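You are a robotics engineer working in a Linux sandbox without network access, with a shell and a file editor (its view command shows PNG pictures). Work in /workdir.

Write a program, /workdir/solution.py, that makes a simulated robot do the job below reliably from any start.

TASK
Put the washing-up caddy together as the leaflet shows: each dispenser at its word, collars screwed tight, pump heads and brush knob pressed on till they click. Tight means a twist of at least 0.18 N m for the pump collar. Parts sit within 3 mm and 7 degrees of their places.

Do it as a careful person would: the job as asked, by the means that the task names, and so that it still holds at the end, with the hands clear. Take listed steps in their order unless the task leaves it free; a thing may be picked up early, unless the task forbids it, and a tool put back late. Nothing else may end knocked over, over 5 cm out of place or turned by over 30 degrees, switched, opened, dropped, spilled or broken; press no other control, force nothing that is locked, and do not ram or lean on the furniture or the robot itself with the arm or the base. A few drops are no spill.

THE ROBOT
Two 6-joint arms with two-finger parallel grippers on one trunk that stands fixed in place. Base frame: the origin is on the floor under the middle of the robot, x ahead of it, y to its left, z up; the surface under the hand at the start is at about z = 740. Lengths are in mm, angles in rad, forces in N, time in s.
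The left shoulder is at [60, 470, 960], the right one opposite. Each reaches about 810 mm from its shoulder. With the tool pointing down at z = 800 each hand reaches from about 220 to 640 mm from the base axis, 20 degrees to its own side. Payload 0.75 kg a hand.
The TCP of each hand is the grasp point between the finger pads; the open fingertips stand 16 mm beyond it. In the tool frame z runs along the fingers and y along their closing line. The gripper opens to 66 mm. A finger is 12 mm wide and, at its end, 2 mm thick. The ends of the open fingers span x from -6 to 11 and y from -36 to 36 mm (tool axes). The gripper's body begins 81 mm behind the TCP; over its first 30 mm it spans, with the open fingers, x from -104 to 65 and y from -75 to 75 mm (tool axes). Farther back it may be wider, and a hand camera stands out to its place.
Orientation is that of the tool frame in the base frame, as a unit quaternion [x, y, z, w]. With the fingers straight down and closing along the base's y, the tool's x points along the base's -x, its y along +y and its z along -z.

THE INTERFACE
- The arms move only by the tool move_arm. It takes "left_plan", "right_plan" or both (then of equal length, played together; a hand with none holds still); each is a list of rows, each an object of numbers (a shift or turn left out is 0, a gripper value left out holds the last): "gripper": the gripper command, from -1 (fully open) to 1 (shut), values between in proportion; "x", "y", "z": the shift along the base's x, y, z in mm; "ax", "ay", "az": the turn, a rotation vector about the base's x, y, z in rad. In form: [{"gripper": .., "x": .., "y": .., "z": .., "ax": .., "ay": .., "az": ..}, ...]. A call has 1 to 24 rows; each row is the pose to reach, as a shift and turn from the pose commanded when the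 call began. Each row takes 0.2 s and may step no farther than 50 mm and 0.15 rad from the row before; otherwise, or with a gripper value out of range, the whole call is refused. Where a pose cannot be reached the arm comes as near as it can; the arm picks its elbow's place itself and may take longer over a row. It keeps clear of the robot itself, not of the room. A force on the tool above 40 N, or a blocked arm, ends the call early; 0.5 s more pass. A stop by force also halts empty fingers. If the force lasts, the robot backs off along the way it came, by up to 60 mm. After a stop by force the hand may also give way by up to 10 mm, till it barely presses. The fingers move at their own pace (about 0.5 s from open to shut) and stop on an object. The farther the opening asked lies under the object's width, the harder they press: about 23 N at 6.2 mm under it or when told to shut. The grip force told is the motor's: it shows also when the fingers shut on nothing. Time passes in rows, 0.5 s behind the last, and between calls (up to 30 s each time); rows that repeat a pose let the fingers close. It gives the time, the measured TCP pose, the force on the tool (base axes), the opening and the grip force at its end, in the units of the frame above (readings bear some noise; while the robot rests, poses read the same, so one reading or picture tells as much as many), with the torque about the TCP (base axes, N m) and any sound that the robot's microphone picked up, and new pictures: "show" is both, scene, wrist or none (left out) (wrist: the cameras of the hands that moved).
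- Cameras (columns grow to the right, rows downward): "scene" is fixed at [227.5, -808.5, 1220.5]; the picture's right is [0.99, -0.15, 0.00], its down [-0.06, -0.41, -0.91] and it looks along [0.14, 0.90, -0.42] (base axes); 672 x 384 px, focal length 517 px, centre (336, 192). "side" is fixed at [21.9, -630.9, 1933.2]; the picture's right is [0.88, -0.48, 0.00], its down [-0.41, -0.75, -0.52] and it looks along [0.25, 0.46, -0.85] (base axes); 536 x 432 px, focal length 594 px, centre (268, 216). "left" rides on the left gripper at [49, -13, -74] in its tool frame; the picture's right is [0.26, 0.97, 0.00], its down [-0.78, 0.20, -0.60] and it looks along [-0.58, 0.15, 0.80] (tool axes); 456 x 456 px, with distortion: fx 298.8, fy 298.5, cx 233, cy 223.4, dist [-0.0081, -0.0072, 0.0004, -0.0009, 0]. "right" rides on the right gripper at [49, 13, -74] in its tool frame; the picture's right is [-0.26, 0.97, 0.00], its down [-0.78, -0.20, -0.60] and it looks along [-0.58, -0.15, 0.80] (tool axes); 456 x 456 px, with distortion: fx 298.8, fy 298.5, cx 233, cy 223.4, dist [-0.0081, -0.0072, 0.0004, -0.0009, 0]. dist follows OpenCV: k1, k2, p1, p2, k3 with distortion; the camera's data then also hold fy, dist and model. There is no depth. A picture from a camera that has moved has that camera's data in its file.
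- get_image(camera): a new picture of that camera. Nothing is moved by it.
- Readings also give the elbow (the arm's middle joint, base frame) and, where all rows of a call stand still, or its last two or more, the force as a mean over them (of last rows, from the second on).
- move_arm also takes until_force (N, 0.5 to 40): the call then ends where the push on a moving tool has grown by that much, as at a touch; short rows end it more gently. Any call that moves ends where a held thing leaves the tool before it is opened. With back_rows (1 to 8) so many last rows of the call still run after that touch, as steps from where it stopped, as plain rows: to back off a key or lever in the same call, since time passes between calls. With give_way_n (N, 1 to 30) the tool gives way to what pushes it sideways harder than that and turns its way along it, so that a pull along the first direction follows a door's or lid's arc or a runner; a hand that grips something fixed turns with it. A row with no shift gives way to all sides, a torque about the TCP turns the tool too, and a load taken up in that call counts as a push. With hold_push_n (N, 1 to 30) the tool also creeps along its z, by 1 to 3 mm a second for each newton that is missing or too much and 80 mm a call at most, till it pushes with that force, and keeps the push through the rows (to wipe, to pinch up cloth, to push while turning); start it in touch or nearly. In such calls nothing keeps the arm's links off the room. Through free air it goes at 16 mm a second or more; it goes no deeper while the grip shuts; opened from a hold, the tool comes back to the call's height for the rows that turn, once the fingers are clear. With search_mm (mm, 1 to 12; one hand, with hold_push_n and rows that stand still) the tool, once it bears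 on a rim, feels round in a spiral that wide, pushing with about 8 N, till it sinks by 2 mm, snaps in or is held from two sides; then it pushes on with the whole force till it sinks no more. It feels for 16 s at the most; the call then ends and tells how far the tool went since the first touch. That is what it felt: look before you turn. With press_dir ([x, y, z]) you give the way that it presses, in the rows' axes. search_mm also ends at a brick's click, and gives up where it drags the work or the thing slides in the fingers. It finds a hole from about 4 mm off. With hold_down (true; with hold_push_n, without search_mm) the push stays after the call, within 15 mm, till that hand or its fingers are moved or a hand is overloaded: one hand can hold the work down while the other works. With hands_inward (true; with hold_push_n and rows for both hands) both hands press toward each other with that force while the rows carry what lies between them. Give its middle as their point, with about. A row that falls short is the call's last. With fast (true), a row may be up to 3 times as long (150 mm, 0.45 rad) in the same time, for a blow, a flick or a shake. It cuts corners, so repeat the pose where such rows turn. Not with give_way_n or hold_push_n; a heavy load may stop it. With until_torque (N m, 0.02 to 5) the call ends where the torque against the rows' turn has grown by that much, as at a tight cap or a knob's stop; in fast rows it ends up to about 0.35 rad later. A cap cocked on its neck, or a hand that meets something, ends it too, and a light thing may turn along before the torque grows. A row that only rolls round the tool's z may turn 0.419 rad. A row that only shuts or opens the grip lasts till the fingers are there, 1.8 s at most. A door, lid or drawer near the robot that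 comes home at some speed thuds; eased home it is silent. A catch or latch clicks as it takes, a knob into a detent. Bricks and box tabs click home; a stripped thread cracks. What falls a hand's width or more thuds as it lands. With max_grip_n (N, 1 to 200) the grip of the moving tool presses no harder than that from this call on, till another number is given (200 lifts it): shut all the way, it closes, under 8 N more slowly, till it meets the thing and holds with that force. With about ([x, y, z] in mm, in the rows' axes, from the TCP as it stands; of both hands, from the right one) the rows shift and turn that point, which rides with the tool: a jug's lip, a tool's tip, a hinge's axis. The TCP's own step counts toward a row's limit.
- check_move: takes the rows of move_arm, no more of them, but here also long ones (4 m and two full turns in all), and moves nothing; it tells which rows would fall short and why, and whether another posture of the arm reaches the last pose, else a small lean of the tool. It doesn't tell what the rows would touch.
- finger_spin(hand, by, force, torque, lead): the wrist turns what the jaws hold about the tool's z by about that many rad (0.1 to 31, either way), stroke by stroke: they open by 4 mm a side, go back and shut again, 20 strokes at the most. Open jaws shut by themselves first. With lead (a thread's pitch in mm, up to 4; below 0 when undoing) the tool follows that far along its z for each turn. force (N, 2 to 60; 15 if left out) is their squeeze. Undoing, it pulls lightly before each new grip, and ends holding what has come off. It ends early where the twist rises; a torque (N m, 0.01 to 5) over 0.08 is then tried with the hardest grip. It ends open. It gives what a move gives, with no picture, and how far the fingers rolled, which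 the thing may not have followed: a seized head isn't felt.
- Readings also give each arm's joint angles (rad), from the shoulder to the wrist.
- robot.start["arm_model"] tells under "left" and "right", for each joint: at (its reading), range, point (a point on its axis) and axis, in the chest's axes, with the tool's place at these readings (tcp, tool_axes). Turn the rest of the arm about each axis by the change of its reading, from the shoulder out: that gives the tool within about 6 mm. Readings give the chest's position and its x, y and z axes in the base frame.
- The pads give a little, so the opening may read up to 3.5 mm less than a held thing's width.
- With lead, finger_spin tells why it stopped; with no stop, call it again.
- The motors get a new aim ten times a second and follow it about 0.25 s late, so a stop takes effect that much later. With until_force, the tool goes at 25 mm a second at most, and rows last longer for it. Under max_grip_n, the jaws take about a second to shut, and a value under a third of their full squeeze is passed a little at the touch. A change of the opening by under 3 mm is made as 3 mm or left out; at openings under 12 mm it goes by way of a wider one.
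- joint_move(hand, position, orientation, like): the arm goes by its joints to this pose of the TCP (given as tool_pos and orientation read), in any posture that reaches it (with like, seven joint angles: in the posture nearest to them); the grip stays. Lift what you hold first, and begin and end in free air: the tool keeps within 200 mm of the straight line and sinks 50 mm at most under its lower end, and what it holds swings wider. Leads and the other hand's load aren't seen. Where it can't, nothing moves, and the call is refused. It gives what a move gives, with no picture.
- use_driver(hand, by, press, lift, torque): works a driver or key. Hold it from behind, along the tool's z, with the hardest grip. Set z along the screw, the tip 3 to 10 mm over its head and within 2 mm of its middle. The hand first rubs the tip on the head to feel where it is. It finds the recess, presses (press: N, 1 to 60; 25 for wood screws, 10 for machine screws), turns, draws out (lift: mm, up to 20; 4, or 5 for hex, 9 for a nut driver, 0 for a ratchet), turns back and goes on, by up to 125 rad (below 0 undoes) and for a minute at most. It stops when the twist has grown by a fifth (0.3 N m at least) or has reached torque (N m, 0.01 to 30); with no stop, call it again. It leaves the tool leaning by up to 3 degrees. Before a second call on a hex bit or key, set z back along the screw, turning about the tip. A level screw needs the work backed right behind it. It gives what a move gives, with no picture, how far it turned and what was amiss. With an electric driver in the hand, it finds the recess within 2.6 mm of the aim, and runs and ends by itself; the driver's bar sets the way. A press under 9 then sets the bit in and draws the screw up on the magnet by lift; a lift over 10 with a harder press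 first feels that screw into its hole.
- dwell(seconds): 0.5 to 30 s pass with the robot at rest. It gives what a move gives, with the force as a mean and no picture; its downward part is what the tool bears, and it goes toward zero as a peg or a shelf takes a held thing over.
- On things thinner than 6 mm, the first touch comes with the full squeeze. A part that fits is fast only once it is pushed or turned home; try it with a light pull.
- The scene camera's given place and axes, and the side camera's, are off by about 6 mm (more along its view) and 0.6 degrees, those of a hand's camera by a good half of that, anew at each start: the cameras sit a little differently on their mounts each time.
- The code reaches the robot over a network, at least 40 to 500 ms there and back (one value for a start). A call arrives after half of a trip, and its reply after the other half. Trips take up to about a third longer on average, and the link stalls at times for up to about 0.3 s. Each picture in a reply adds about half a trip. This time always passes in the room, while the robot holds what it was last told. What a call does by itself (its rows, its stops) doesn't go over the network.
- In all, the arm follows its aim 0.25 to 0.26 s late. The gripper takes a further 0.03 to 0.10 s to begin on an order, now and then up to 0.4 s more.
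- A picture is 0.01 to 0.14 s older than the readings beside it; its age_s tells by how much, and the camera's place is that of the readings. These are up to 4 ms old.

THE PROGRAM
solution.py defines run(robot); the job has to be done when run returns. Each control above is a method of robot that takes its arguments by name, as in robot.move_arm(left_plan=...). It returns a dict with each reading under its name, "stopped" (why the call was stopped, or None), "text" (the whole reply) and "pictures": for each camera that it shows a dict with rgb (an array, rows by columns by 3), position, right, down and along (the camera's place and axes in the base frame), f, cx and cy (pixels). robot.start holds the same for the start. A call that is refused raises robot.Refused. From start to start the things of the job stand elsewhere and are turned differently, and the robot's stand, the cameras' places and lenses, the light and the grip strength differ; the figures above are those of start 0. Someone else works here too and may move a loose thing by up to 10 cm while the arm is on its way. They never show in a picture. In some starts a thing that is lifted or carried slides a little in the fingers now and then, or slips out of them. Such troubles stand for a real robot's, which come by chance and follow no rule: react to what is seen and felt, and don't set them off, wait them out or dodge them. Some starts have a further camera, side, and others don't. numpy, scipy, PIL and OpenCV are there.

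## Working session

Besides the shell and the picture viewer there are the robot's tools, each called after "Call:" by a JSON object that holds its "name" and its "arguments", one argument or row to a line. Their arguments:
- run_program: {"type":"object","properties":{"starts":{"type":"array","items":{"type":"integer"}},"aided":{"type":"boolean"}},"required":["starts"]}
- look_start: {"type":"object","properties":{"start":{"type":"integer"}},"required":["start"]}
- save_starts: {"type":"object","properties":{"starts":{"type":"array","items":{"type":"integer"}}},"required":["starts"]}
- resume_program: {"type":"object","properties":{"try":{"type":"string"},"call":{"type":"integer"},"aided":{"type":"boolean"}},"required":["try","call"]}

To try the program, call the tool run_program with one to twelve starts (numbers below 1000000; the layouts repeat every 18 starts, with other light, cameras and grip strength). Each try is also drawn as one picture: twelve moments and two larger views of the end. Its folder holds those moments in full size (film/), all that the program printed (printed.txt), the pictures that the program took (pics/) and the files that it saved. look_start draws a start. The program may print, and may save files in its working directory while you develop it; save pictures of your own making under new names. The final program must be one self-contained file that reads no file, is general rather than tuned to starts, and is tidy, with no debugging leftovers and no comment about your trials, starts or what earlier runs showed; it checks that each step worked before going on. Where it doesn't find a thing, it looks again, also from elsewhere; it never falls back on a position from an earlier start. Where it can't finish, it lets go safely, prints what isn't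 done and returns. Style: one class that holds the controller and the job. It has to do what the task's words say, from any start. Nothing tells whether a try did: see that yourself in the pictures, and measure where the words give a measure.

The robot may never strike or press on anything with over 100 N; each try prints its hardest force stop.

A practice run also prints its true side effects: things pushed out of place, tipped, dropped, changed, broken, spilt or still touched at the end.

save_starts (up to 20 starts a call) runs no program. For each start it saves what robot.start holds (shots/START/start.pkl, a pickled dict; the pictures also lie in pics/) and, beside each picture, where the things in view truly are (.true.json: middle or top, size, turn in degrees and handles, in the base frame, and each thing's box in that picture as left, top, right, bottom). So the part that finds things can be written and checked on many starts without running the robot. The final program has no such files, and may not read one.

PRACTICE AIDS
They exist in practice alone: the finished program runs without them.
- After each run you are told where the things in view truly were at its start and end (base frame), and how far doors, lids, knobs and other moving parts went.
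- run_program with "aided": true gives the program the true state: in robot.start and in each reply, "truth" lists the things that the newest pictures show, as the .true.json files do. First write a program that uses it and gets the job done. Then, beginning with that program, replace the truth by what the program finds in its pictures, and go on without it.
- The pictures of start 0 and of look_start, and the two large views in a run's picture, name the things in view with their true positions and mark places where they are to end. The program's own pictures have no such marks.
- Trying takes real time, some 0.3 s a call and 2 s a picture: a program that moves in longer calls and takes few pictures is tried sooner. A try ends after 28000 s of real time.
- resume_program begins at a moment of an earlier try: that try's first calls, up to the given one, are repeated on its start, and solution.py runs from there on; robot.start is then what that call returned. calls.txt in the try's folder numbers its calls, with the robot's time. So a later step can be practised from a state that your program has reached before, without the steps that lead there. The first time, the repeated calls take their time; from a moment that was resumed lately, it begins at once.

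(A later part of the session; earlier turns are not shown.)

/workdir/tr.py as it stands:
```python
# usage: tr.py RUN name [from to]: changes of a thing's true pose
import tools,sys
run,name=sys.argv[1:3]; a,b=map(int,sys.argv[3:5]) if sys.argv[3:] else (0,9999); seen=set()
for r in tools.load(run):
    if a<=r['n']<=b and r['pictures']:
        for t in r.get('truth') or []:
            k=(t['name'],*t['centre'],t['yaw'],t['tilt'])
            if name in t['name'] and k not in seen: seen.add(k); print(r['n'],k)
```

Call:
{"name": "run_program", "arguments": {
  "starts": [20,22,24,26,27,28,29,31,32,33,34,35],
  "aided": true
}}

```text
start 20: the program ran to its end; ended at 1319 s after 664 calls; force stops 0; side effects: none; picture: runs/030_start20/film.png
truly, at the start (base frame, mm): caddy base middle [550.0, 278.0, 760.0], turned 89.0 degrees; dish soap dispenser middle [451.0, 337.0, 794.0], turned -103.0 degrees; soap pump middle [455.0, -170.0, 819.0], turned -97.0 degrees; hand soap dispenser middle [401.0, 238.0, 794.0], turned -108.0 degrees; soap pump middle [514.0, -178.0, 819.0], turned -97.0 degrees; drain grid middle [320.0, 337.0, 768.0], turned 122.0 degrees; pumice block middle [346.0, 145.0, 767.0], turned 135.0 degrees; laundry soap bar middle [432.0, -20.0, 767.0], turned -99.0 degrees; brush dish middle [292.0, -47.0, 752.0], turned -166.0 degrees; brush head middle [290.0, -232.0, 764.0], turned 124.0 degrees; pump collar middle [450.0, 157.0, 748.0], turned -117.0 degrees; pump head middle [291.0, 38.0, 750.0], turned -79.0 degrees; pump collar middle [385.0, 71.0, 748.0], turned -140.0 degrees; pump head middle [495.0, -99.0, 750.0], turned -46.0 degrees; brush knob middle [482.0, 71.0, 756.0], turned 148.0 degrees; pump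 block middle [485.0, -174.0, 776.0], turned -97.0 degrees
truly, at the end (base frame, mm): caddy base middle [550.0, 278.0, 760.0], turned 89.0 degrees; dish soap dispenser middle [548.0, 170.0, 804.0], turned -91.0 degrees; soap pump middle [548.0, 169.0, 827.0], turned 52.0 degrees; hand soap dispenser middle [549.0, 236.0, 804.0], turned -91.0 degrees; soap pump middle [549.0, 236.0, 827.0], turned -41.0 degrees; drain grid middle [551.0, 312.0, 778.0], turned -91.0 degrees; pumice block middle [550.0, 292.0, 783.0], turned 89.0 degrees; laundry soap bar middle [549.0, 332.0, 783.0], turned -90.0 degrees; brush dish middle [551.0, 384.0, 762.0], turned 178.0 degrees; brush head middle [551.0, 383.0, 779.0], turned 153.0 degrees; pump collar middle [549.0, 236.0, 855.0], turned 69.0 degrees; pump head middle [560.0, 169.0, 894.0], turned 89.0 degrees; pump collar middle [548.0, 170.0, 855.0], turned 42.0 degrees; pump head middle [561.0, 235.0, 894.0], turned 88.0 degrees; brush knob middle [551.0, 383.0, 807.0], turned 131.0 degrees; filter spout middle [496.0, 526.0, 812.0], turned -90.0 degrees
The caddy is put together.

start 22: the program ran to its end; ended at 1496 s after 755 calls; force stops 0; side effects: none; picture: runs/030_start22/film.png
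truly, at the start (base frame, mm): caddy base middle [518.0, -28.0, 760.0], turned -94.0 degrees; dish soap dispenser middle [503.0, 295.0, 794.0], turned 21.0 degrees; soap pump middle [494.0, -334.0, 819.0], turned -87.0 degrees; hand soap dispenser middle [490.0, 209.0, 794.0], turned 178.0 degrees; soap pump middle [554.0, -330.0, 819.0], turned -87.0 degrees; drain grid middle [337.0, 263.0, 768.0], turned -87.0 degrees; pumice block middle [408.0, 175.0, 767.0], turned -120.0 degrees; laundry soap bar middle [638.0, -339.0, 767.0], turned -158.0 degrees; brush dish middle [419.0, -222.0, 752.0], turned 109.0 degrees; brush head middle [389.0, -303.0, 764.0], turned -22.0 degrees; pump collar middle [380.0, 42.0, 748.0], turned 18.0 degrees; pump head middle [425.0, -119.0, 750.0], turned -165.0 degrees; pump collar middle [363.0, -37.0, 748.0], turned 89.0 degrees; pump head middle [303.0, -179.0, 750.0], turned 93.0 degrees; brush knob middle [538.0, -215.0, 756.0], turned 136.0 degrees; pump block middle [524.0, -332.0, 776.0], turned -87.0 degrees
truly, at the end (base frame, mm): caddy base middle [518.0, -28.0, 760.0], turned -94.0 degrees; dish soap dispenser middle [525.0, 79.0, 804.0], turned -3.0 degrees; soap pump middle [522.0, 14.0, 827.0], turned 9.0 degrees; hand soap dispenser middle [521.0, 14.0, 804.0], turned 176.0 degrees; soap pump middle [525.0, 79.0, 827.0], turned -116.0 degrees; drain grid middle [516.0, -61.0, 778.0], turned -93.0 degrees; pumice block middle [517.0, -42.0, 783.0], turned 87.0 degrees; laundry soap bar middle [514.0, -81.0, 783.0], turned -92.0 degrees; brush dish middle [512.0, -133.0, 762.0], turned 150.0 degrees; brush head middle [512.0, -134.0, 779.0], turned 4.0 degrees; pump collar middle [521.0, 14.0, 855.0], turned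 135.0 degrees; pump head middle [514.0, 80.0, 894.0], turned -95.0 degrees; pump collar middle [525.0, 79.0, 855.0], turned -79.0 degrees; pump head middle [510.0, 14.0, 895.0], turned -94.0 degrees; brush knob middle [512.0, -134.0, 807.0], turned 145.0 degrees; plate hoop middle [480.0, -695.0, 793.0], turned -90.0 degrees
Not in place: brush

start 24: the program ran to its end; ended at 1156 s after 684 calls; force stops 0; side effects: none; picture: runs/030_start24/film.png
truly, at the start (base frame, mm): caddy base middle [466.0, -67.0, 760.0], turned -88.0 degrees; dish soap dispenser middle [384.0, 206.0, 794.0], turned 56.0 degrees; soap pump middle [562.0, -275.0, 819.0], turned -105.0 degrees; hand soap dispenser middle [466.0, 178.0, 794.0], turned -102.0 degrees; soap pump middle [620.0, -290.0, 819.0], turned -105.0 degrees; drain grid middle [612.0, 112.0, 768.0], turned -61.0 degrees; pumice block middle [517.0, 261.0, 767.0], turned 25.0 degrees; laundry soap bar middle [593.0, 7.0, 767.0], turned 19.0 degrees; brush dish middle [581.0, -86.0, 752.0], turned 31.0 degrees; brush head middle [335.0, -309.0, 764.0], turned 44.0 degrees; pump collar middle [376.0, -37.0, 748.0], turned -148.0 degrees; pump head middle [374.0, -99.0, 750.0], turned -126.0 degrees; pump collar middle [303.0, -35.0, 748.0], turned 115.0 degrees; pump head middle [379.0, -241.0, 750.0], turned 104.0 degrees; brush knob middle [563.0, -181.0, 756.0], turned 148.0 degrees; link tube middle [409.0, 372.0, 771.0], turned -90.0 degrees
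truly, at the end (base frame, mm): caddy base middle [466.0, -67.0, 760.0], turned -88.0 degrees; dish soap dispenser middle [461.0, 41.0, 804.0], turned 92.0 degrees; soap pump middle [462.0, 41.0, 827.0], turned -28.0 degrees; hand soap dispenser middle [464.0, -24.0, 804.0], turned -88.0 degrees; soap pump middle [465.0, -24.0, 827.0], turned -75.0 degrees; drain grid middle [468.0, -100.0, 778.0], turned 92.0 degrees; pumice block middle [466.0, -81.0, 783.0], turned 92.0 degrees; laundry soap bar middle [469.0, -120.0, 783.0], turned -89.0 degrees; brush dish middle [471.0, -173.0, 762.0], turned 64.0 degrees; brush head middle [472.0, -172.0, 779.0], turned 77.0 degrees; pump collar middle [461.0, 41.0, 855.0], turned 6.0 degrees; pump head middle [453.0, -25.0, 894.0], turned -88.0 degrees; pump collar middle [464.0, -24.0, 855.0], turned -16.0 degrees; pump head middle [450.0, 40.0, 895.0], turned -89.0 degrees; brush knob middle [472.0, -172.0, 807.0], turned 119.0 degrees; plate hoop middle [480.0, -745.0, 793.0], turned -90.0 degrees
Not in place: brush

start 26: the program ran to its end; ended at 1511 s after 829 calls; force stops 0; side effects: none; picture: runs/030_start26/film.png
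truly, at the start (base frame, mm): caddy base middle [484.0, 16.0, 760.0], turned -88.0 degrees; dish soap dispenser middle [370.0, 258.0, 794.0], turned -60.0 degrees; soap pump middle [441.0, -242.0, 819.0], turned -76.0 degrees; hand soap dispenser middle [463.0, 219.0, 794.0], turned 4.0 degrees; soap pump middle [499.0, -227.0, 819.0], turned -76.0 degrees; drain grid middle [604.0, 331.0, 768.0], turned 171.0 degrees; pumice block middle [570.0, 242.0, 767.0], turned 128.0 degrees; laundry soap bar middle [605.0, 68.0, 767.0], turned 113.0 degrees; brush dish middle [374.0, -337.0, 752.0], turned 156.0 degrees; brush head middle [331.0, -190.0, 764.0], turned 121.0 degrees; pump collar middle [336.0, 104.0, 748.0], turned 140.0 degrees; pump head middle [392.0, -87.0, 750.0], turned 23.0 degrees; pump collar middle [365.0, 46.0, 748.0], turned -91.0 degrees; pump head middle [454.0, -159.0, 750.0], turned -76.0 degrees; brush knob middle [601.0, -86.0, 756.0], turned 145.0 degrees; pump block middle [470.0, -234.0, 776.0], turned -76.0 degrees
truly, at the end (base frame, mm): caddy base middle [484.0, 15.0, 760.0], turned -88.0 degrees; dish soap dispenser middle [481.0, 123.0, 804.0], turned -87.0 degrees; soap pump middle [483.0, 58.0, 827.0], turned -133.0 degrees; hand soap dispenser middle [483.0, 58.0, 804.0], turned 2.0 degrees; soap pump middle [481.0, 123.0, 827.0], turned -117.0 degrees; drain grid middle [486.0, -18.0, 778.0], turned -88.0 degrees; pumice block middle [486.0, 1.0, 783.0], turned -88.0 degrees; laundry soap bar middle [485.0, -39.0, 783.0], turned 92.0 degrees; brush dish middle [488.0, -90.0, 762.0], turned 176.0 degrees; brush head middle [495.0, -92.0, 787.0], turned 119.0 degrees; pump collar middle [483.0, 58.0, 855.0], turned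 -111.0 degrees; pump head middle [469.0, 123.0, 895.0], turned -89.0 degrees; pump collar middle [481.0, 123.0, 855.0], turned 84.0 degrees; pump head middle [471.0, 58.0, 894.0], turned -90.0 degrees; brush knob middle [601.0, -86.0, 756.0], turned 145.0 degrees; plate hoop middle [480.0, -645.0, 793.0], turned -90.0 degrees
Gave up: the brush is nowhere to be seen
Not in place: brush, knob

start 27: the program ran to its end; ended at 1115 s after 680 calls; force stops 0; side effects: none; picture: runs/030_start27/film.png
truly, at the start (base frame, mm): caddy base middle [500.0, 12.0, 760.0], turned -98.0 degrees; dish soap dispenser middle [479.0, 322.0, 794.0], turned -156.0 degrees; soap pump middle [498.0, -234.0, 819.0], turned -119.0 degrees; hand soap dispenser middle [608.0, 140.0, 794.0], turned -86.0 degrees; soap pump middle [551.0, -263.0, 819.0], turned -119.0 degrees; drain grid middle [353.0, 360.0, 768.0], turned -84.0 degrees; pumice block middle [521.0, 212.0, 767.0], turned -108.0 degrees; laundry soap bar middle [627.0, -136.0, 767.0], turned 86.0 degrees; brush dish middle [374.0, -148.0, 752.0], turned 116.0 degrees; brush head middle [368.0, -257.0, 764.0], turned -94.0 degrees; pump collar middle [345.0, 137.0, 748.0], turned -145.0 degrees; pump head middle [334.0, -10.0, 750.0], turned -89.0 degrees; pump collar middle [376.0, 73.0, 748.0], turned -60.0 degrees; pump head middle [309.0, -70.0, 750.0], turned 102.0 degrees; brush knob middle [625.0, 25.0, 756.0], turned 45.0 degrees; pump block middle [524.0, -248.0, 776.0], turned -119.0 degrees
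truly, at the end (base frame, mm): caddy base middle [500.0, 12.0, 760.0], turned -98.0 degrees; dish soap dispenser middle [516.0, 119.0, 804.0], turned 172.0 degrees; soap pump middle [516.0, 119.0, 827.0], turned 4.0 degrees; hand soap dispenser middle [506.0, 55.0, 804.0], turned -98.0 degrees; soap pump middle [506.0, 54.0, 827.0], turned -159.0 degrees; drain grid middle [496.0, -21.0, 778.0], turned 82.0 degrees; pumice block middle [500.0, -1.0, 783.0], turned -99.0 degrees; laundry soap bar middle [494.0, -38.0, 783.0], turned 82.0 degrees; brush dish middle [485.0, -93.0, 762.0], turned 139.0 degrees; brush head middle [486.0, -92.0, 779.0], turned -102.0 degrees; pump collar middle [516.0, 119.0, 855.0], turned 107.0 degrees; pump head middle [504.0, 121.0, 894.0], turned -99.0 degrees; pump collar middle [506.0, 55.0, 855.0], turned -172.0 degrees; pump head middle [495.0, 56.0, 895.0], turned -100.0 degrees; brush knob middle [486.0, -92.0, 807.0], turned 112.0 degrees; filter spout middle [546.0, 476.0, 812.0], turned -90.0 degrees
The caddy is put together.

start 28: the program ran to its end; ended at 1226 s after 700 calls; force stops 0; side effects: none; picture: runs/030_start28/film.png
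truly, at the start (base frame, mm): caddy base middle [493.0, 7.0, 760.0], turned 80.0 degrees; dish soap dispenser middle [565.0, 403.0, 794.0], turned -67.0 degrees; soap pump middle [501.0, -234.0, 819.0], turned -88.0 degrees; hand soap dispenser middle [485.0, 352.0, 794.0], turned -94.0 degrees; soap pump middle [561.0, -232.0, 819.0], turned -88.0 degrees; drain grid middle [329.0, 319.0, 768.0], turned -121.0 degrees; pumice block middle [557.0, 311.0, 767.0], turned -168.0 degrees; laundry soap bar middle [614.0, -121.0, 767.0], turned 58.0 degrees; brush dish middle [367.0, -150.0, 752.0], turned 26.0 degrees; brush head middle [346.0, -243.0, 764.0], turned 15.0 degrees; pump collar middle [318.0, 186.0, 748.0], turned -67.0 degrees; pump head middle [383.0, 83.0, 750.0], turned -124.0 degrees; pump collar middle [383.0, 185.0, 748.0], turned -74.0 degrees; pump head middle [343.0, -64.0, 750.0], turned 43.0 degrees; brush knob middle [615.0, -23.0, 756.0], turned 30.0 degrees; filter spout middle [546.0, 526.0, 812.0], turned -90.0 degrees
truly, at the end (base frame, mm): caddy base middle [493.0, 7.0, 760.0], turned 80.0 degrees; dish soap dispenser middle [476.0, -99.0, 804.0], turned 170.0 degrees; soap pump middle [486.0, -35.0, 827.0], turned -68.0 degrees; hand soap dispenser middle [486.0, -35.0, 804.0], turned 170.0 degrees; soap pump middle [476.0, -99.0, 827.0], turned -85.0 degrees; drain grid middle [500.0, 41.0, 778.0], turned 80.0 degrees; pumice block middle [496.0, 21.0, 783.0], turned -100.0 degrees; laundry soap bar middle [502.0, 59.0, 783.0], turned -100.0 degrees; brush dish middle [511.0, 111.0, 762.0], turned 0.0 degrees; brush head middle [510.0, 111.0, 779.0], turned 45.0 degrees; pump collar middle [476.0, -99.0, 855.0], turned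 -157.0 degrees; pump head middle [488.0, -101.0, 895.0], turned 79.0 degrees; pump collar middle [486.0, -35.0, 855.0], turned -4.0 degrees; pump head middle [497.0, -37.0, 895.0], turned 79.0 degrees; brush knob middle [510.0, 111.0, 807.0], turned 16.0 degrees; filter spout middle [546.0, 526.0, 812.0], turned -90.0 degrees
The caddy is put together.

start 29: the program ran to its end; ended at 1242 s after 728 calls; force stops 0; side effects: none; picture: runs/030_start29/film.png
truly, at the start (base frame, mm): caddy base middle [483.0, -90.0, 760.0], turned -90.0 degrees; dish soap dispenser middle [407.0, 152.0, 794.0], turned 14.0 degrees; soap pump middle [490.0, -360.0, 819.0], turned -71.0 degrees; hand soap dispenser middle [503.0, 104.0, 794.0], turned -89.0 degrees; soap pump middle [547.0, -341.0, 819.0], turned -71.0 degrees; drain grid middle [598.0, 51.0, 768.0], turned -117.0 degrees; pumice block middle [538.0, 235.0, 767.0], turned -21.0 degrees; laundry soap bar middle [632.0, -64.0, 767.0], turned -169.0 degrees; brush dish middle [319.0, -281.0, 752.0], turned 175.0 degrees; brush head middle [405.0, -304.0, 764.0], turned -32.0 degrees; pump collar middle [390.0, 36.0, 748.0], turned -7.0 degrees; pump head middle [339.0, -104.0, 750.0], turned -45.0 degrees; pump collar middle [368.0, -38.0, 748.0], turned -131.0 degrees; pump head middle [309.0, -192.0, 750.0], turned -169.0 degrees; brush knob middle [625.0, -172.0, 756.0], turned 11.0 degrees; link tube middle [409.0, 371.0, 771.0], turned -90.0 degrees
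truly, at the end (base frame, mm): caddy base middle [483.0, -90.0, 760.0], turned -90.0 degrees; dish soap dispenser middle [483.0, 18.0, 804.0], turned 0.0 degrees; soap pump middle [483.0, -48.0, 827.0], turned -62.0 degrees; hand soap dispenser middle [484.0, -47.0, 804.0], turned 180.0 degrees; soap pump middle [483.0, 18.0, 827.0], turned 29.0 degrees; drain grid middle [483.0, -123.0, 778.0], turned -90.0 degrees; pumice block middle [484.0, -104.0, 783.0], turned 89.0 degrees; laundry soap bar middle [485.0, -141.0, 783.0], turned 91.0 degrees; brush dish middle [484.0, -196.0, 762.0], turned -138.0 degrees; brush head middle [484.0, -196.0, 779.0], turned 28.0 degrees; pump collar middle [483.0, 18.0, 855.0], turned 112.0 degrees; pump head middle [471.0, -48.0, 894.0], turned -90.0 degrees; pump collar middle [484.0, -47.0, 855.0], turned 52.0 degrees; pump head middle [471.0, 19.0, 895.0], turned -90.0 degrees; brush knob middle [484.0, -196.0, 807.0], turned -18.0 degrees; inlet elbow middle [465.0, 457.0, 767.0], turned -90.0 degrees
The caddy is put together.

start 31: the program ran to its end; ended at 1224 s after 717 calls; force stops 0; side effects: none; picture: runs/030_start31/film.png
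truly, at the start (base frame, mm): caddy base middle [496.0, 2.0, 760.0], turned -84.0 degrees; dish soap dispenser middle [438.0, 275.0, 794.0], turned -38.0 degrees; soap pump middle [520.0, -229.0, 819.0], turned -117.0 degrees; hand soap dispenser middle [604.0, 195.0, 794.0], turned 78.0 degrees; soap pump middle [574.0, -256.0, 819.0], turned -117.0 degrees; drain grid middle [337.0, 226.0, 768.0], turned 170.0 degrees; pumice block middle [678.0, 280.0, 767.0], turned -75.0 degrees; laundry soap bar middle [435.0, -217.0, 767.0], turned -180.0 degrees; brush dish middle [358.0, -199.0, 752.0], turned -117.0 degrees; brush head middle [358.0, -297.0, 764.0], turned -21.0 degrees; pump collar middle [373.0, 61.0, 748.0], turned -94.0 degrees; pump head middle [398.0, -93.0, 750.0], turned -7.0 degrees; pump collar middle [318.0, 28.0, 748.0], turned -126.0 degrees; pump head middle [310.0, -65.0, 750.0], turned 52.0 degrees; brush knob middle [617.0, 43.0, 756.0], turned 23.0 degrees; pump block middle [547.0, -242.0, 776.0], turned -117.0 degrees
truly, at the end (base frame, mm): caddy base middle [496.0, 2.0, 760.0], turned -84.0 degrees; dish soap dispenser middle [485.0, 110.0, 804.0], turned -84.0 degrees; soap pump middle [485.0, 109.0, 827.0], turned -26.0 degrees; hand soap dispenser middle [492.0, 45.0, 804.0], turned 96.0 degrees; soap pump middle [492.0, 45.0, 827.0], turned -43.0 degrees; drain grid middle [500.0, -31.0, 778.0], turned 96.0 degrees; pumice block middle [498.0, -10.0, 783.0], turned -84.0 degrees; laundry soap bar middle [501.0, -50.0, 783.0], turned -84.0 degrees; brush dish middle [508.0, -103.0, 762.0], turned -82.0 degrees; brush head middle [508.0, -103.0, 779.0], turned -31.0 degrees; pump collar middle [485.0, 110.0, 855.0], turned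 79.0 degrees; pump head middle [474.0, 108.0, 894.0], turned -85.0 degrees; pump collar middle [492.0, 45.0, 855.0], turned 13.0 degrees; pump head middle [480.0, 44.0, 894.0], turned -85.0 degrees; brush knob middle [508.0, -103.0, 807.0], turned 29.0 degrees; plate hoop middle [480.0, -645.0, 793.0], turned -90.0 degrees
The caddy is put together.

start 32: the program ran to its end; ended at 1138 s after 680 calls; force stops 0; side effects: none; picture: runs/030_start32/film.png
truly, at the start (base frame, mm): caddy base middle [533.0, 60.0, 760.0], turned -90.0 degrees; dish soap dispenser middle [524.0, 378.0, 794.0], turned 97.0 degrees; soap pump middle [545.0, -202.0, 819.0], turned -97.0 degrees; hand soap dispenser middle [567.0, 271.0, 794.0], turned 152.0 degrees; soap pump middle [604.0, -210.0, 819.0], turned -97.0 degrees; drain grid middle [397.0, 391.0, 768.0], turned 73.0 degrees; pumice block middle [670.0, 408.0, 767.0], turned -87.0 degrees; laundry soap bar middle [638.0, 97.0, 767.0], turned 135.0 degrees; brush dish middle [399.0, -112.0, 752.0], turned 111.0 degrees; brush head middle [392.0, -215.0, 764.0], turned -9.0 degrees; pump collar middle [445.0, 256.0, 748.0], turned 175.0 degrees; pump head middle [407.0, 31.0, 750.0], turned -17.0 degrees; pump collar middle [350.0, 200.0, 748.0], turned -88.0 degrees; pump head middle [507.0, -128.0, 750.0], turned -100.0 degrees; brush knob middle [664.0, -97.0, 756.0], turned -113.0 degrees; link tube middle [459.0, 521.0, 771.0], turned -90.0 degrees
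truly, at the end (base frame, mm): caddy base middle [533.0, 60.0, 760.0], turned -90.0 degrees; dish soap dispenser middle [533.0, 168.0, 804.0], turned 90.0 degrees; soap pump middle [534.0, 168.0, 827.0], turned 74.0 degrees; hand soap dispenser middle [534.0, 102.0, 804.0], turned 90.0 degrees; soap pump middle [534.0, 103.0, 827.0], turned -74.0 degrees; drain grid middle [534.0, 26.0, 778.0], turned 90.0 degrees; pumice block middle [533.0, 45.0, 783.0], turned -91.0 degrees; laundry soap bar middle [533.0, 6.0, 783.0], turned 90.0 degrees; brush dish middle [534.0, -46.0, 762.0], turned -174.0 degrees; brush head middle [535.0, -45.0, 779.0], turned 80.0 degrees; pump collar middle [534.0, 102.0, 855.0], turned -78.0 degrees; pump head middle [522.0, 168.0, 895.0], turned -91.0 degrees; pump collar middle [533.0, 168.0, 855.0], turned 96.0 degrees; pump head middle [522.0, 103.0, 894.0], turned -90.0 degrees; brush knob middle [535.0, -45.0, 807.0], turned -133.0 degrees; plate hoop middle [530.0, -595.0, 793.0], turned -90.0 degrees
The caddy is put together.

start 33: the program ran to its end; ended at 1088 s after 652 calls; force stops 0; side effects: none; picture: runs/030_start33/film.png
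truly, at the start (base frame, mm): caddy base middle [483.0, 10.0, 760.0], turned -90.0 degrees; dish soap dispenser middle [620.0, 197.0, 794.0], turned -91.0 degrees; soap pump middle [525.0, -245.0, 819.0], turned -90.0 degrees; hand soap dispenser middle [506.0, 236.0, 794.0], turned -96.0 degrees; soap pump middle [585.0, -245.0, 819.0], turned -90.0 degrees; drain grid middle [370.0, 237.0, 768.0], turned -45.0 degrees; pumice block middle [668.0, 277.0, 767.0], turned 7.0 degrees; laundry soap bar middle [504.0, -312.0, 767.0], turned 66.0 degrees; brush dish middle [348.0, -176.0, 752.0], turned -176.0 degrees; brush head middle [415.0, -260.0, 764.0], turned -114.0 degrees; pump collar middle [326.0, 65.0, 748.0], turned -4.0 degrees; pump head middle [393.0, -88.0, 750.0], turned -162.0 degrees; pump collar middle [334.0, -26.0, 748.0], turned -61.0 degrees; pump head middle [567.0, -92.0, 750.0], turned 158.0 degrees; brush knob middle [623.0, -120.0, 756.0], turned -145.0 degrees; link tube middle [409.0, 471.0, 771.0], turned -90.0 degrees
truly, at the end (base frame, mm): caddy base middle [483.0, 10.0, 760.0], turned -90.0 degrees; dish soap dispenser middle [484.0, 118.0, 804.0], turned -90.0 degrees; soap pump middle [483.0, 52.0, 827.0], turned -117.0 degrees; hand soap dispenser middle [483.0, 52.0, 804.0], turned -90.0 degrees; soap pump middle [484.0, 118.0, 827.0], turned -118.0 degrees; drain grid middle [484.0, -23.0, 778.0], turned -90.0 degrees; pumice block middle [484.0, -3.0, 783.0], turned 89.0 degrees; laundry soap bar middle [484.0, -42.0, 783.0], turned -95.0 degrees; brush dish middle [483.0, -96.0, 762.0], turned -146.0 degrees; brush head middle [483.0, -95.0, 779.0], turned -84.0 degrees; pump collar middle [483.0, 52.0, 855.0],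 turned 117.0 degrees; pump head middle [472.0, 118.0, 894.0], turned -90.0 degrees; pump collar middle [484.0, 118.0, 855.0], turned 136.0 degrees; pump head middle [471.0, 52.0, 894.0], turned -92.0 degrees; brush knob middle [483.0, -95.0, 807.0], turned -85.0 degrees; plate hoop middle [480.0, -645.0, 793.0], turned -90.0 degrees
The caddy is put together.

start 34: the program ran to its end; ended at 1171 s after 696 calls; force stops 0; side effects: none; picture: runs/030_start34/film.png
truly, at the start (base frame, mm): caddy base middle [516.0, -42.0, 760.0], turned -91.0 degrees; dish soap dispenser middle [651.0, 167.0, 794.0], turned 73.0 degrees; soap pump middle [614.0, -282.0, 819.0], turned -119.0 degrees; hand soap dispenser middle [486.0, 176.0, 794.0], turned -57.0 degrees; soap pump middle [666.0, -311.0, 819.0], turned -119.0 degrees; drain grid middle [411.0, 276.0, 768.0], turned 177.0 degrees; pumice block middle [575.0, 269.0, 767.0], turned 150.0 degrees; laundry soap bar middle [645.0, -95.0, 767.0], turned -87.0 degrees; brush dish middle [458.0, -235.0, 752.0], turned 81.0 degrees; brush head middle [359.0, -241.0, 764.0], turned 1.0 degrees; pump collar middle [348.0, 105.0, 748.0], turned -5.0 degrees; pump head middle [419.0, -56.0, 750.0], turned 144.0 degrees; pump collar middle [431.0, 71.0, 748.0], turned -6.0 degrees; pump head middle [418.0, -142.0, 750.0], turned 28.0 degrees; brush knob middle [638.0, -191.0, 756.0], turned -40.0 degrees; plate hoop middle [530.0, -775.0, 793.0], turned -90.0 degrees
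truly, at the end (base frame, mm): caddy base middle [516.0, -42.0, 760.0], turned -91.0 degrees; dish soap dispenser middle [519.0, 66.0, 804.0], turned 89.0 degrees; soap pump middle [519.0, 66.0, 827.0], turned -157.0 degrees; hand soap dispenser middle [517.0, 0.0, 804.0], turned -91.0 degrees; soap pump middle [518.0, 0.0, 827.0], turned -124.0 degrees; drain grid middle [516.0, -75.0, 778.0], turned 89.0 degrees; pumice block middle [516.0, -56.0, 783.0], turned -92.0 degrees; laundry soap bar middle [516.0, -94.0, 783.0], turned -91.0 degrees; brush dish middle [514.0, -148.0, 762.0], turned 141.0 degrees; brush head middle [515.0, -148.0, 779.0], turned 14.0 degrees; pump collar middle [519.0, 66.0, 855.0], turned 113.0 degrees; pump head middle [506.0, 0.0, 894.0], turned -91.0 degrees; pump collar middle [517.0, 0.0, 855.0], turned 153.0 degrees; pump head middle [507.0, 66.0, 894.0], turned -91.0 degrees; brush knob middle [515.0, -148.0, 807.0], turned 48.0 degrees; plate hoop middle [530.0, -695.0, 793.0], turned -90.0 degrees
The caddy is put together.

start 35: the program ran to its end; ended at 1551 s after 841 calls; force stops 0; side effects: none; picture: runs/030_start35/film.png
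truly, at the start (base frame, mm): caddy base middle [461.0, 96.0, 760.0], turned -91.0 degrees; dish soap dispenser middle [553.0, 393.0, 794.0], turned 115.0 degrees; soap pump middle [528.0, -126.0, 819.0], turned -113.0 degrees; hand soap dispenser middle [577.0, 275.0, 794.0], turned 89.0 degrees; soap pump middle [583.0, -149.0, 819.0], turned -113.0 degrees; drain grid middle [390.0, 394.0, 768.0], turned -69.0 degrees; pumice block middle [577.0, 144.0, 767.0], turned -46.0 degrees; laundry soap bar middle [286.0, -205.0, 767.0], turned 4.0 degrees; brush dish middle [325.0, -77.0, 752.0], turned 49.0 degrees; brush head middle [432.0, -122.0, 764.0], turned 54.0 degrees; pump collar middle [494.0, 293.0, 748.0], turned 89.0 degrees; pump head middle [323.0, 73.0, 750.0], turned -33.0 degrees; pump collar middle [317.0, 187.0, 748.0], turned -174.0 degrees; pump head middle [334.0, -1.0, 750.0], turned -122.0 degrees; brush knob middle [600.0, 73.0, 756.0], turned -149.0 degrees; link tube middle [409.0, 571.0, 771.0], turned -90.0 degrees
truly, at the end (base frame, mm): caddy base middle [461.0, 96.0, 760.0], turned -91.0 degrees; dish soap dispenser middle [464.0, 204.0, 804.0], turned 88.0 degrees; soap pump middle [464.0, 204.0, 827.0], turned 60.0 degrees; hand soap dispenser middle [462.0, 137.0, 804.0], turned 88.0 degrees; soap pump middle [462.0, 138.0, 827.0], turned -61.0 degrees; drain grid middle [461.0, 61.0, 778.0], turned 89.0 degrees; pumice block middle [309.0, 166.0, 775.0], turned -31.0 degrees; laundry soap bar middle [286.0, -205.0, 767.0], turned 4.0 degrees; brush dish middle [325.0, -77.0, 752.0], turned 49.0 degrees; brush head middle [432.0, -122.0, 764.0], turned 54.0 degrees; pump collar middle [462.0, 137.0, 855.0], turned -90.0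 degrees; pump head middle [450.0, 139.0, 895.0], turned -93.0 degrees; pump collar middle [464.0, 204.0, 855.0], turned -8.0 degrees; pump head middle [452.0, 204.0, 895.0], turned -92.0 degrees; brush knob middle [600.0, 73.0, 756.0], turned -149.0 degrees; plate hoop middle [480.0, -585.0, 793.0], turned -90.0 degrees
Gave up: the pumice does not go in
Not in place: pumice, soap, dish, brush, knob
```

```bash
cd /workdir; for f in runs/030_start*/log.txt; do echo $f; grep -n "MISHAP\|GAVE\|!!" $f | grep -v "heard: snap" | cut -c1-150; done
```

```text
runs/030_start20/log.txt
302:MISHAP the second collar is not where it was
runs/030_start22/log.txt
511:MISHAP the second head is not where it was
runs/030_start24/log.txt
284:MISHAP the second collar is not where it was
494:MISHAP the second pump is not where it was
runs/030_start26/log.txt
670:  !! 589 move_arm stopped in row 7 (right hand): the held thing left the tool; the commanded pose is now the measured one []
671:MISHAP stopped in row 7 (right hand): the held thing left the tool; the commanded pose is now the measured one
692:MISHAP the brush is nowhere to be seen
713:MISHAP the brush is nowhere to be seen
734:MISHAP the brush is nowhere to be seen
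755:MISHAP the brush is nowhere to be seen
776:MISHAP the brush is nowhere to be seen
777:GAVE UP the brush is nowhere to be seen
runs/030_start27/log.txt
492:MISHAP the second head is not where it was
runs/030_start28/log.txt
runs/030_start29/log.txt
688:  !! 584 move_arm stopped in row 1 (right hand): the held thing left the tool; the commanded pose is now the measured one []
698:MISHAP the dish has slid too far in the fingers
runs/030_start31/log.txt
runs/030_start32/log.txt
runs/030_start33/log.txt
runs/030_start34/log.txt
578:MISHAP the grid does not go down
runs/030_start35/log.txt
549:  !! 464 move_arm stopped in row 6 (left hand): the held thing left the tool; the commanded pose is now the measured one []
550:MISHAP stopped in row 6 (left hand): the held thing left the tool; the commanded pose is now the measured one
584:MISHAP the pumice is not where it was
681:MISHAP the pumice does not go in
752:MISHAP the pumice does not go in
823:MISHAP the pumice does not go in
894:MISHAP the pumice does not go in
895:GAVE UP the pumice does not go in
```

```bash
cd /workdir && awk '/^plan brush/,0' runs/030_start26/log.txt | head -60; python tr.py 030_start26 "brush head"
```

```text
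plan brush right 1.3 tilt 5 slant [-0. -0. -0.] spot None taker None
 snap 581 right
  see brush [0.72] [213] [ 0.34  0.47  0.75  0.07 -0.1   0.  ]
 snap 583 right
  see brush [0.77] [275] [ 0.21  0.04  0.29  0.09 -0.13 -0.01]
  grasp miss [ 1.7   0.79 -0.63 -0.21  0.23 -0.22]
  width 42.3 44 25.1
 snap 587 right
  see brush [0.7] [325] [ 0.66  0.78 -0.49 -0.01 -0.39 -0.17]
  easiest 0.9091216648201517
  !! 589 move_arm stopped in row 7 (right hand): the held thing left the tool; the commanded pose is now the measured one []
MISHAP stopped in row 7 (right hand): the held thing left the tool; the commanded pose is now the measured one
 snap 594 right
 snap 597 right
 snap 599 right
 snap 602 right
brush 0.08
 snap 606 left
 snap 609 left
 snap 612 left
 snap 614 left
 snap 616 left
 snap 619 left
 snap 621 left
 snap 625 right
 snap 627 right
 snap 630 right
 snap 632 right
 snap 634 right
 snap 637 right
 snap 639 right
brush 0.2
MISHAP the brush is nowhere to be seen
 snap 643 right
 snap 645 right
 snap 647 right
 snap 650 right
brush 0.09
 snap 654 left
 snap 656 left
 snap 659 left
 snap 661 left
 snap 663 left
 snap 666 left
 snap 668 left
 snap 672 right
 snap 674 right
 snap 677 right
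 snap 679 right
 snap 681 right
 snap 684 right
 snap 686 right
brush 0.25
MISHAP the brush is nowhere to be seen
 snap 690 right
 snap 692 right
 snap 694 right
 snap 697 right
brush 0.06
 snap 701 left
0 ('brush head', 331.0, -190.0, 764.0, 121.0, 0)
587 ('brush head', 332.0, -187.0, 791.0, 120.0, 1)
594 ('brush head', 495.0, -92.0, 787.0, 119.0, 29)
```

```bash
cd /workdir && sed -n 670,720p runs/030_start29/log.txt; python tr.py 030_start29 "brush dish"; echo; sed -n 535,625p runs/030_start35/log.txt;  python tr.py 030_start35 "pumice" 0 560
```

```text
  entered 0 [ 1.01 -1.61 -5.06 -0.25 -1.79  2.04]
  seated [-1.88  1.79  1.17  0.47  0.27  0.09]
 snap 572 right
  see soap [0.76] [62] [-0.04 -0.04  0.1   0.06  0.02  0.15]
  see base [0.57 0.57 0.57] [316, 42, 31] [-0.14 -0.05  0.12 -0.07 -0.02  0.04]
  seen [-1.97  1.75  1.16  0.59  0.29  0.21]
 snap 575 right
  see base [0.6] [204, 68, 49, 21] [ 0.1  -0.09 -0.26  0.02 -0.08  0.01]
  see soap [0.81] [66] [-0.01 -0.18 -0.75 -0.58 -0.07 -0.05]
  in place? soap [-1.99  1.58  0.44  0.05  0.22  0.15]
== soap call 575 t=986.6 cpu=69
plan dish right 1.4 tilt 0 slant [-0.  0. -0.] spot None taker None
 snap 578 right
  see dish [0.9] [148] [ 0.05  1.18  0.31  0.06 -0.11 -0.  ]
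 snap 580 right
  see dish [0.85] [190] [-0.04  0.37  0.18  0.04 -0.19 -0.  ]
  grasp miss [-0.21  0.35 -1.52 -0.1  -0.3   0.09]
  width 54.1 56 33.0
  !! 584 move_arm stopped in row 1 (right hand): the held thing left the tool; the commanded pose is now the measured one []
 snap 584 right
  see dish [0.27 0.37 0.89] [133] [ -1.02  -1.78 -28.68  -0.71   0.06  -0.02]
  easiest 0.07019379232792403
 snap 587 right
  see dish [0.3  0.51 0.47] [156] [-7.98 -1.83 -2.33  0.13  3.    1.26]
  see base [0.77] [45] [-0.89 -0.06  0.02  0.    0.04 -0.12]
 snap 589 right
  see dish [0.34 0.36 0.44] [154] [  1.65   1.85  -9.19   7.11 -11.12  -1.2 ]
  see base [0.82] [105] [ 1.07 -0.18  0.05 -0.07 -0.01  0.02]
MISHAP the dish has slid too far in the fingers
 snap 594 right
 snap 597 right
 snap 599 right
 snap 601 right
dish 0.23
 snap 605 left
 snap 607 left
 snap 610 left
 snap 612 left
 snap 614 left
 snap 617 left
 snap 619 left
 snap 623 right
 snap 625 right
 snap 628 right
 snap 630 right
 snap 632 right
 snap 635 right
 snap 637 right
dish 0.7
plan dish right 1.4 tilt 0 slant [0. 0. 0.] spot None taker None
 snap 641 right
0 ('brush dish', 319.0, -281.0, 752.0, 175.0, 0)
584 ('brush dish', 321.0, -280.0, 752.0, 177.0, 0)
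647 ('brush dish', 322.0, -278.0, 778.0, 177.0, 0)
650 ('brush dish', 482.0, -196.0, 801.0, -138.0, 1)
652 ('brush dish', 483.0, -196.0, 775.0, -138.0, 1)
659 ('brush dish', 484.0, -195.0, 762.0, -138.0, 0)
714 ('brush dish', 484.0, -196.0, 762.0, -138.0, 0)

 snap 454 left
  see base [0.72] [225, 26] [-0.1  -0.57 -0.13 -0.07 -0.02  0.04]
  see grid [0.88] [197] [-0.08  0.5  -0.26  0.18 -0.22 -0.  ]
  in place? grid [ 0.8   1.04  0.45  0.35  0.13 -0.02]
== grid call 454 t=820.4 cpu=53
plan pumice left 6.6 tilt 20 slant [10.21  0.   28.05] spot [310. 110.] taker None
 snap 457 left
  see pumice [0.87] [52] [-0.8  -0.65 -0.23 -0.02 -0.02  0.06]
 snap 459 left
  see pumice [0.77] [92] [ 0.14  0.39  0.26 -0.02  0.01  0.15]
  grasp miss [-0.58 -0.21 -2.44 -0.12 -0.09  0.09]
  width 24.2 25 33.2
 snap 463 left
  see pumice [0.69] [108] [ 2.15  0.1  -0.13  1.29 -0.87  2.78]
  !! 464 move_arm stopped in row 6 (left hand): the held thing left the tool; the commanded pose is now the measured one []
MISHAP stopped in row 6 (left hand): the held thing left the tool; the commanded pose is now the measured one
 snap 468 left
 snap 471 left
 snap 473 left
 snap 475 left
pumice 0.32
plan pumice left 4.9 tilt 15 slant [0. 0. 0.] spot [440. 320.] taker None
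 snap 477 left
  see pumice [0.49 0.49 0.48] [93] [-1.17  2.52  0.72  0.05 -0.01  1.94]
 snap 479 left
  see pumice [0.54 0.56 0.56] [115] [ 0.59 -0.1   0.04 -0.   -0.06 -0.92]
  grasp miss [ 1.59  1.05  1.45 -0.38  0.45  0.06]
  width 24.2 25 32.9
 snap 483 left
  see pumice [0.24 0.29 0.73] [93] [  0.73 -19.92 -18.24 -25.43  -2.01   0.09]
 snap 486 left
  see pumice [0.63] [92] [-0.02  0.25 -0.22  0.21 -0.28  0.24]
  down [ 2.22 -1.37 -0.78 -0.14 -0.35  0.  ]
 snap 490 left
  see pumice [0.5  0.49 0.52] [95] [ 0.1  -2.45  0.18  0.01 -0.1  -1.13]
plan pumice left 2.6 tilt -30 slant [-0.  0.  0.] spot None taker None
 snap 494 left
  see pumice [0.44 0.44 0.46] [89] [ 1.83 -1.99  0.11 -0.    0.01 -2.07]
 snap 496 left
  see pumice [0.42 0.39 0.39] [117] [ 1.06 -0.29  0.82  0.01  0.34  0.33]
  grasp miss [ 0.37  1.23  0.46 -0.06 -0.15  0.48]
  width 24.2 25 32.5
 snap 500 left
  see pumice [0.44 0.57 0.5 ] [111] [ 2.55  4.94  7.5   5.63 -1.51  2.27]
 snap 502 left
  see pumice [0.57 0.73] [113] [ 0.07 -2.3   1.86 -3.43  0.72  0.66]
  down [-0.85 -0.12  8.3  -0.17  0.19  0.24]
 snap 507 left
  see pumice [0.27 0.28 0.27] [108] [ 0.23 -0.73  0.21  0.07  0.01  1.43]
MISHAP the pumice is not where it was
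 snap 511 left
 snap 514 left
 snap 517 left
 snap 519 left
pumice 0.34
plan pumice left 2.7 tilt -30 slant [-0.  0.  0.] spot None taker None
 snap 521 left
  see pumice [0.4  0.55 0.54] [87] [ 7.45 12.54  0.08  0.05 -0.09  0.78]
 snap 523 left
  see pumice [0.38 0.42 0.33] [117] [ 0.86  1.51  0.23 -0.05 -0.1   0.  ]
  grasp miss [ 0.97  1.29 -1.07 -0.3  -0.02 -0.09]
  width 24.5 25 33.1
 snap 527 left
  see pumice [0.17 0.5  0.72] [106] [ 1.06  7.77 10.94 -1.15 -1.47  3.69]
  easiest 2.37580812444175
 snap 531 left
  see pumice [0.82] [107] [ 0.16  0.01  0.59 -0.06 -0.3  -0.21]
  see base [0.75] [367, 105, 44, 51, 23, 12] [-0.52 -0.51  0.21  0.06 -0.2  -0.01]
 snap 533 left
  see pumice [0.82] [107] [ 0.07  0.12  0.02  0.11  0.02 -0.01]
  see base [0.73] [431, 77, 42, 28] [-0.02  0.03  0.01  0.01  0.   -0.05]
  off [ 0.42 -2.33 -0.83 -0.02 -0.19 -0.19]
  entered 0 [-2.47 -1.62 -7.83  0.21  1.11 -0.96]
 snap 539 left
  see pumice [0.56 0.86] [104] [ 1.12 -0.15 -0.88 -1.02 -0.29 -0.83]
  see base [0.74] [484, 114, 35, 29] [ 0.03  0.39  0.18  0.05 -0.01  0.07]
  off [ 2.65  0.91  3.49 -0.52 -0.51 -0.98]
 snap 543 left
  see pumice [0.82] [104] [-0.06  0.04 -0.12  0.03  0.18 -0.1 ]
  see base [0.77] [494, 116, 26, 20] [ 0.1  -0.15  0.01  0.03 -0.04 -0.03]
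  off [ 2.36 -2.18 -0.52  0.13 -0.2  -0.03]
 snap 547 left
  see pumice [0.79] [104] [-0.21  0.26  0.07  0.39  0.3  -0.23]
  see base [0.77] [502, 103, 25, 19] [ 0.21  0.2  -0.12  0.05 -0.01 -0.  ]
  off [ 1.81 -2.79 -0.44  0.12  0.04 -0.19]
  entered 0 [ 2.37 -1.41 -3.06  0.24  0.76 -0.95]
 snap 552 left
  see pumice [0.84] [104] [-0.05  0.02  0.12  0.14  0.   -0.26]
  see base [0.79] [464, 160, 22] [-0.28  0.01 -0.08  0.03  0.1  -0.04]
  off [ 1.47 -0.57  1.35  0.2  -0.31 -0.16]
  entered 0 [ 1.95  3.65  6.11  1.14  0.35 -0.95]
0 ('pumice block', 577.0, 144.0, 767.0, -46.0, 0)
463 ('pumice block', 566.0, 152.0, 789.0, -73.0, 1)
468 ('pumice block', 603.0, 151.0, 775.0, -90.0, 90)
483 ('pumice block', 598.0, 152.0, 783.0, -89.0, 69)
486 ('pumice block', 436.0, 325.0, 799.0, 164.0, 94)
490 ('pumice block', 436.0, 327.0, 775.0, 162.0, 90)
500 ('pumice block', 434.0, 328.0, 801.0, 164.0, 90)
502 ('pumice block', 383.0, 373.0, 788.0, 104.0, 84)
507 ('pumice block', 384.0, 373.0, 775.0, 103.0, 90)
527 ('pumice block', 383.0, 377.0, 801.0, 107.0, 90)
531 ('pumice block', 452.0, 84.0, 859.0, -91.0, 91)
533 ('pumice block', 451.0, 84.0, 833.0, -91.0, 91)
539 ('pumice block', 454.0, 82.0, 813.0, -92.0, 90)
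543 ('pumice block', 450.0, 82.0, 809.0, -91.0, 91)
547 ('pumice block', 450.0, 82.0, 809.0, -92.0, 91)
552 ('pumice block', 452.0, 83.0, 792.0, -91.0, 91)
558 ('pumice block', 453.0, 82.0, 791.0, -93.0, 90)
560 ('pumice block', 453.0, 84.0, 791.0, -91.0, 91)
```

```bash
cd /workdir && for s in 22 24; do awk '/^== knob/,0' runs/030_start$s/log.txt | grep "brush\|inspect\|snap\|knob" | cut -c1-700; done; for s in 20 22 24 27 28 29 31 32 33 34; do awk '/^== knob/,0' runs/030_start$s/log.txt | grep "in place" | awk '{printf "%s | ", $0}' | sed 's/  in place? //g; s/  */ /g' | grep -o "\(pumice\|soap\|brush\) \[[^]]*\]" | tr '\n' ' '; echo; done
```

```text
== knob call 740 t=1461.2 cpu=72
 snap 743 right
 snap 746 right
 snap 748 right
 snap 751 right
  see brush [0.21 0.42 0.32] [78] [-1.58 -3.73  0.9   0.49 -1.31 -0.  ]
  see knob [0.3  0.61] [70] [-0.95  7.59  0.34 -0.57  0.88  0.  ]
  see brush [0.27 0.32 0.32] [74] [-0.68  0.25 -1.54  0.89 -0.78 -0.  ]
  see knob [0.73] [69] [ 0.03  1.12 -0.22 -0.57 -0.1   0.01]
inspect {'DISH dispenser': [True, True, True, True], 'HANDS dispenser': [True, True, True, True], 'first pump': [None, None, None, None], 'second pump': [None, None, None, None], 'first collar': [True, True, True, True], 'second collar': [True, True, True, True], 'first head': [True, True, None, None], 'second head': [True, True, True, True], 'grid': [True, True, True, True], 'pumice': [True, True, True, True], 'soap': [True, True, True, True], 'dish': [True, None, None, True], 'brush': [True, None, None, False], 'knob': [True, None, None, True]}
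  in place? brush [ 1.28 -7.24 -0.78  0.26  0.06 -0.01]
  in place? knob [-0.8   6.95 -0.23 -0.31  0.34  0.  ]
== inspect call 751 t=1481.9 cpu=76
== knob call 670 t=1131.2 cpu=73
 snap 673 right
 snap 676 right
 snap 678 right
 snap 680 right
  see brush [0.41 0.55 0.54] [87] [-0.85 -6.51 -0.09  0.69 -0.45 -0.01]
  see knob [0.23 0.58 0.7 ] [61] [-0.44  9.97 -5.52 -1.62  2.35  0.  ]
  see brush [0.29 0.38 0.35] [98] [-5.42  1.01 -1.62  0.12  0.01  0.  ]
  see knob [0.24 0.75] [70] [ 5.08 -0.72  1.5   0.08  0.58  0.  ]
inspect {'DISH dispenser': [None, True, True, None], 'HANDS dispenser': [True, True, True, True], 'first pump': [None, None, None, None], 'second pump': [None, None, None, None], 'first collar': [True, True, True, None], 'second collar': [True, True, True, True], 'first head': [True, True, True, None], 'second head': [True, True, True, True], 'grid': [True, True, None, True], 'pumice': [True, True, None, True], 'soap': [True, True, None, True], 'dish': [True, None, None, True], 'brush': [True, None, None, True], 'knob': [True, None, None, True]}
  in place? brush [-4.83 -8.68  4.58  1.58 -1.12  0.01]
  in place? knob [ 4.18 10.55 -4.51 -1.5   1.98 -0.02]
== inspect call 680 t=1145.4 cpu=75
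pumice [-0.6 -0. -0.15 -0.4 -0.24 -0.17] soap [ 0.46 0.97 0.1 -0.48 0.21 -0.02] brush [-0.51 -0.52 0.05 0.19 -0.31 -0. ] 
pumice [-0.41 -0.74 0.18 0.13 -0.96 0.16] soap [-0.22 -0.61 0.32 -0.16 0.42 1.77] brush [ 1.28 -7.24 -0.78 0.26 0.06 -0.01] 
pumice [-0.6 0.23 -0.04 0.24 -0.58 -0.14] soap [-0.14 1.21 0.01 0.08 0.14 -1.28] brush [-4.83 -8.68 4.58 1.58 -1.12 0.01] 
pumice [-1.05 1.11 0.1 -0.28 -0.35 -1.11] soap [-0.68 0.81 0.04 0.19 -0.68 -0. ] brush [-0.56 1.24 -0.8 0.44 0.28 -0. ] 
pumice [-0.3 0.07 -0.02 0.15 -0.61 -0.01] soap [ 0.27 0.32 -0.02 -0. -0.23 -0.05] brush [-0.46 0.68 0.07 -0.17 -0.13 -0. ] 
pumice [-0.71 0.5 0.18 -0.08 -0.54 -1.13] soap [-1.05 1.6 0.08 -0.28 -0.35 0.77] brush [ 0.23 0.23 0.26 0.36 -0.09 0. ] 
pumice [-1.48 0.52 0.03 -0.27 -0.46 -0.3 ] soap [-0.4 -0.24 -0.03 -0.02 0.1 0.37] brush [ 0.19 0.36 0.16 -0.18 0.15 0. ] 
pumice [ 0.78 -0.83 0.74 0.31 0.23 0.2 ] soap [ 0.44 -0.62 0.26 0.32 0.66 0.04] brush [-0.63 0.99 -0.04 -0.03 -0.11 0. ] 
pumice [-0.9 0.29 -0.09 -0.11 -0.9 -0.11] soap [-0.21 0.45 0.08 0.07 -0.15 -3.52] brush [-0.13 0.36 -0.08 -0.05 -0.07 -0. ] 
pumice [-1.09 -0.05 -0.01 -0.06 -0.38 -1.42] soap [-0.57 0.93 0.07 0.02 0. 0.57] brush [-0.16 0.57 0.11 -0.16 0.06 -0. ] 
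```

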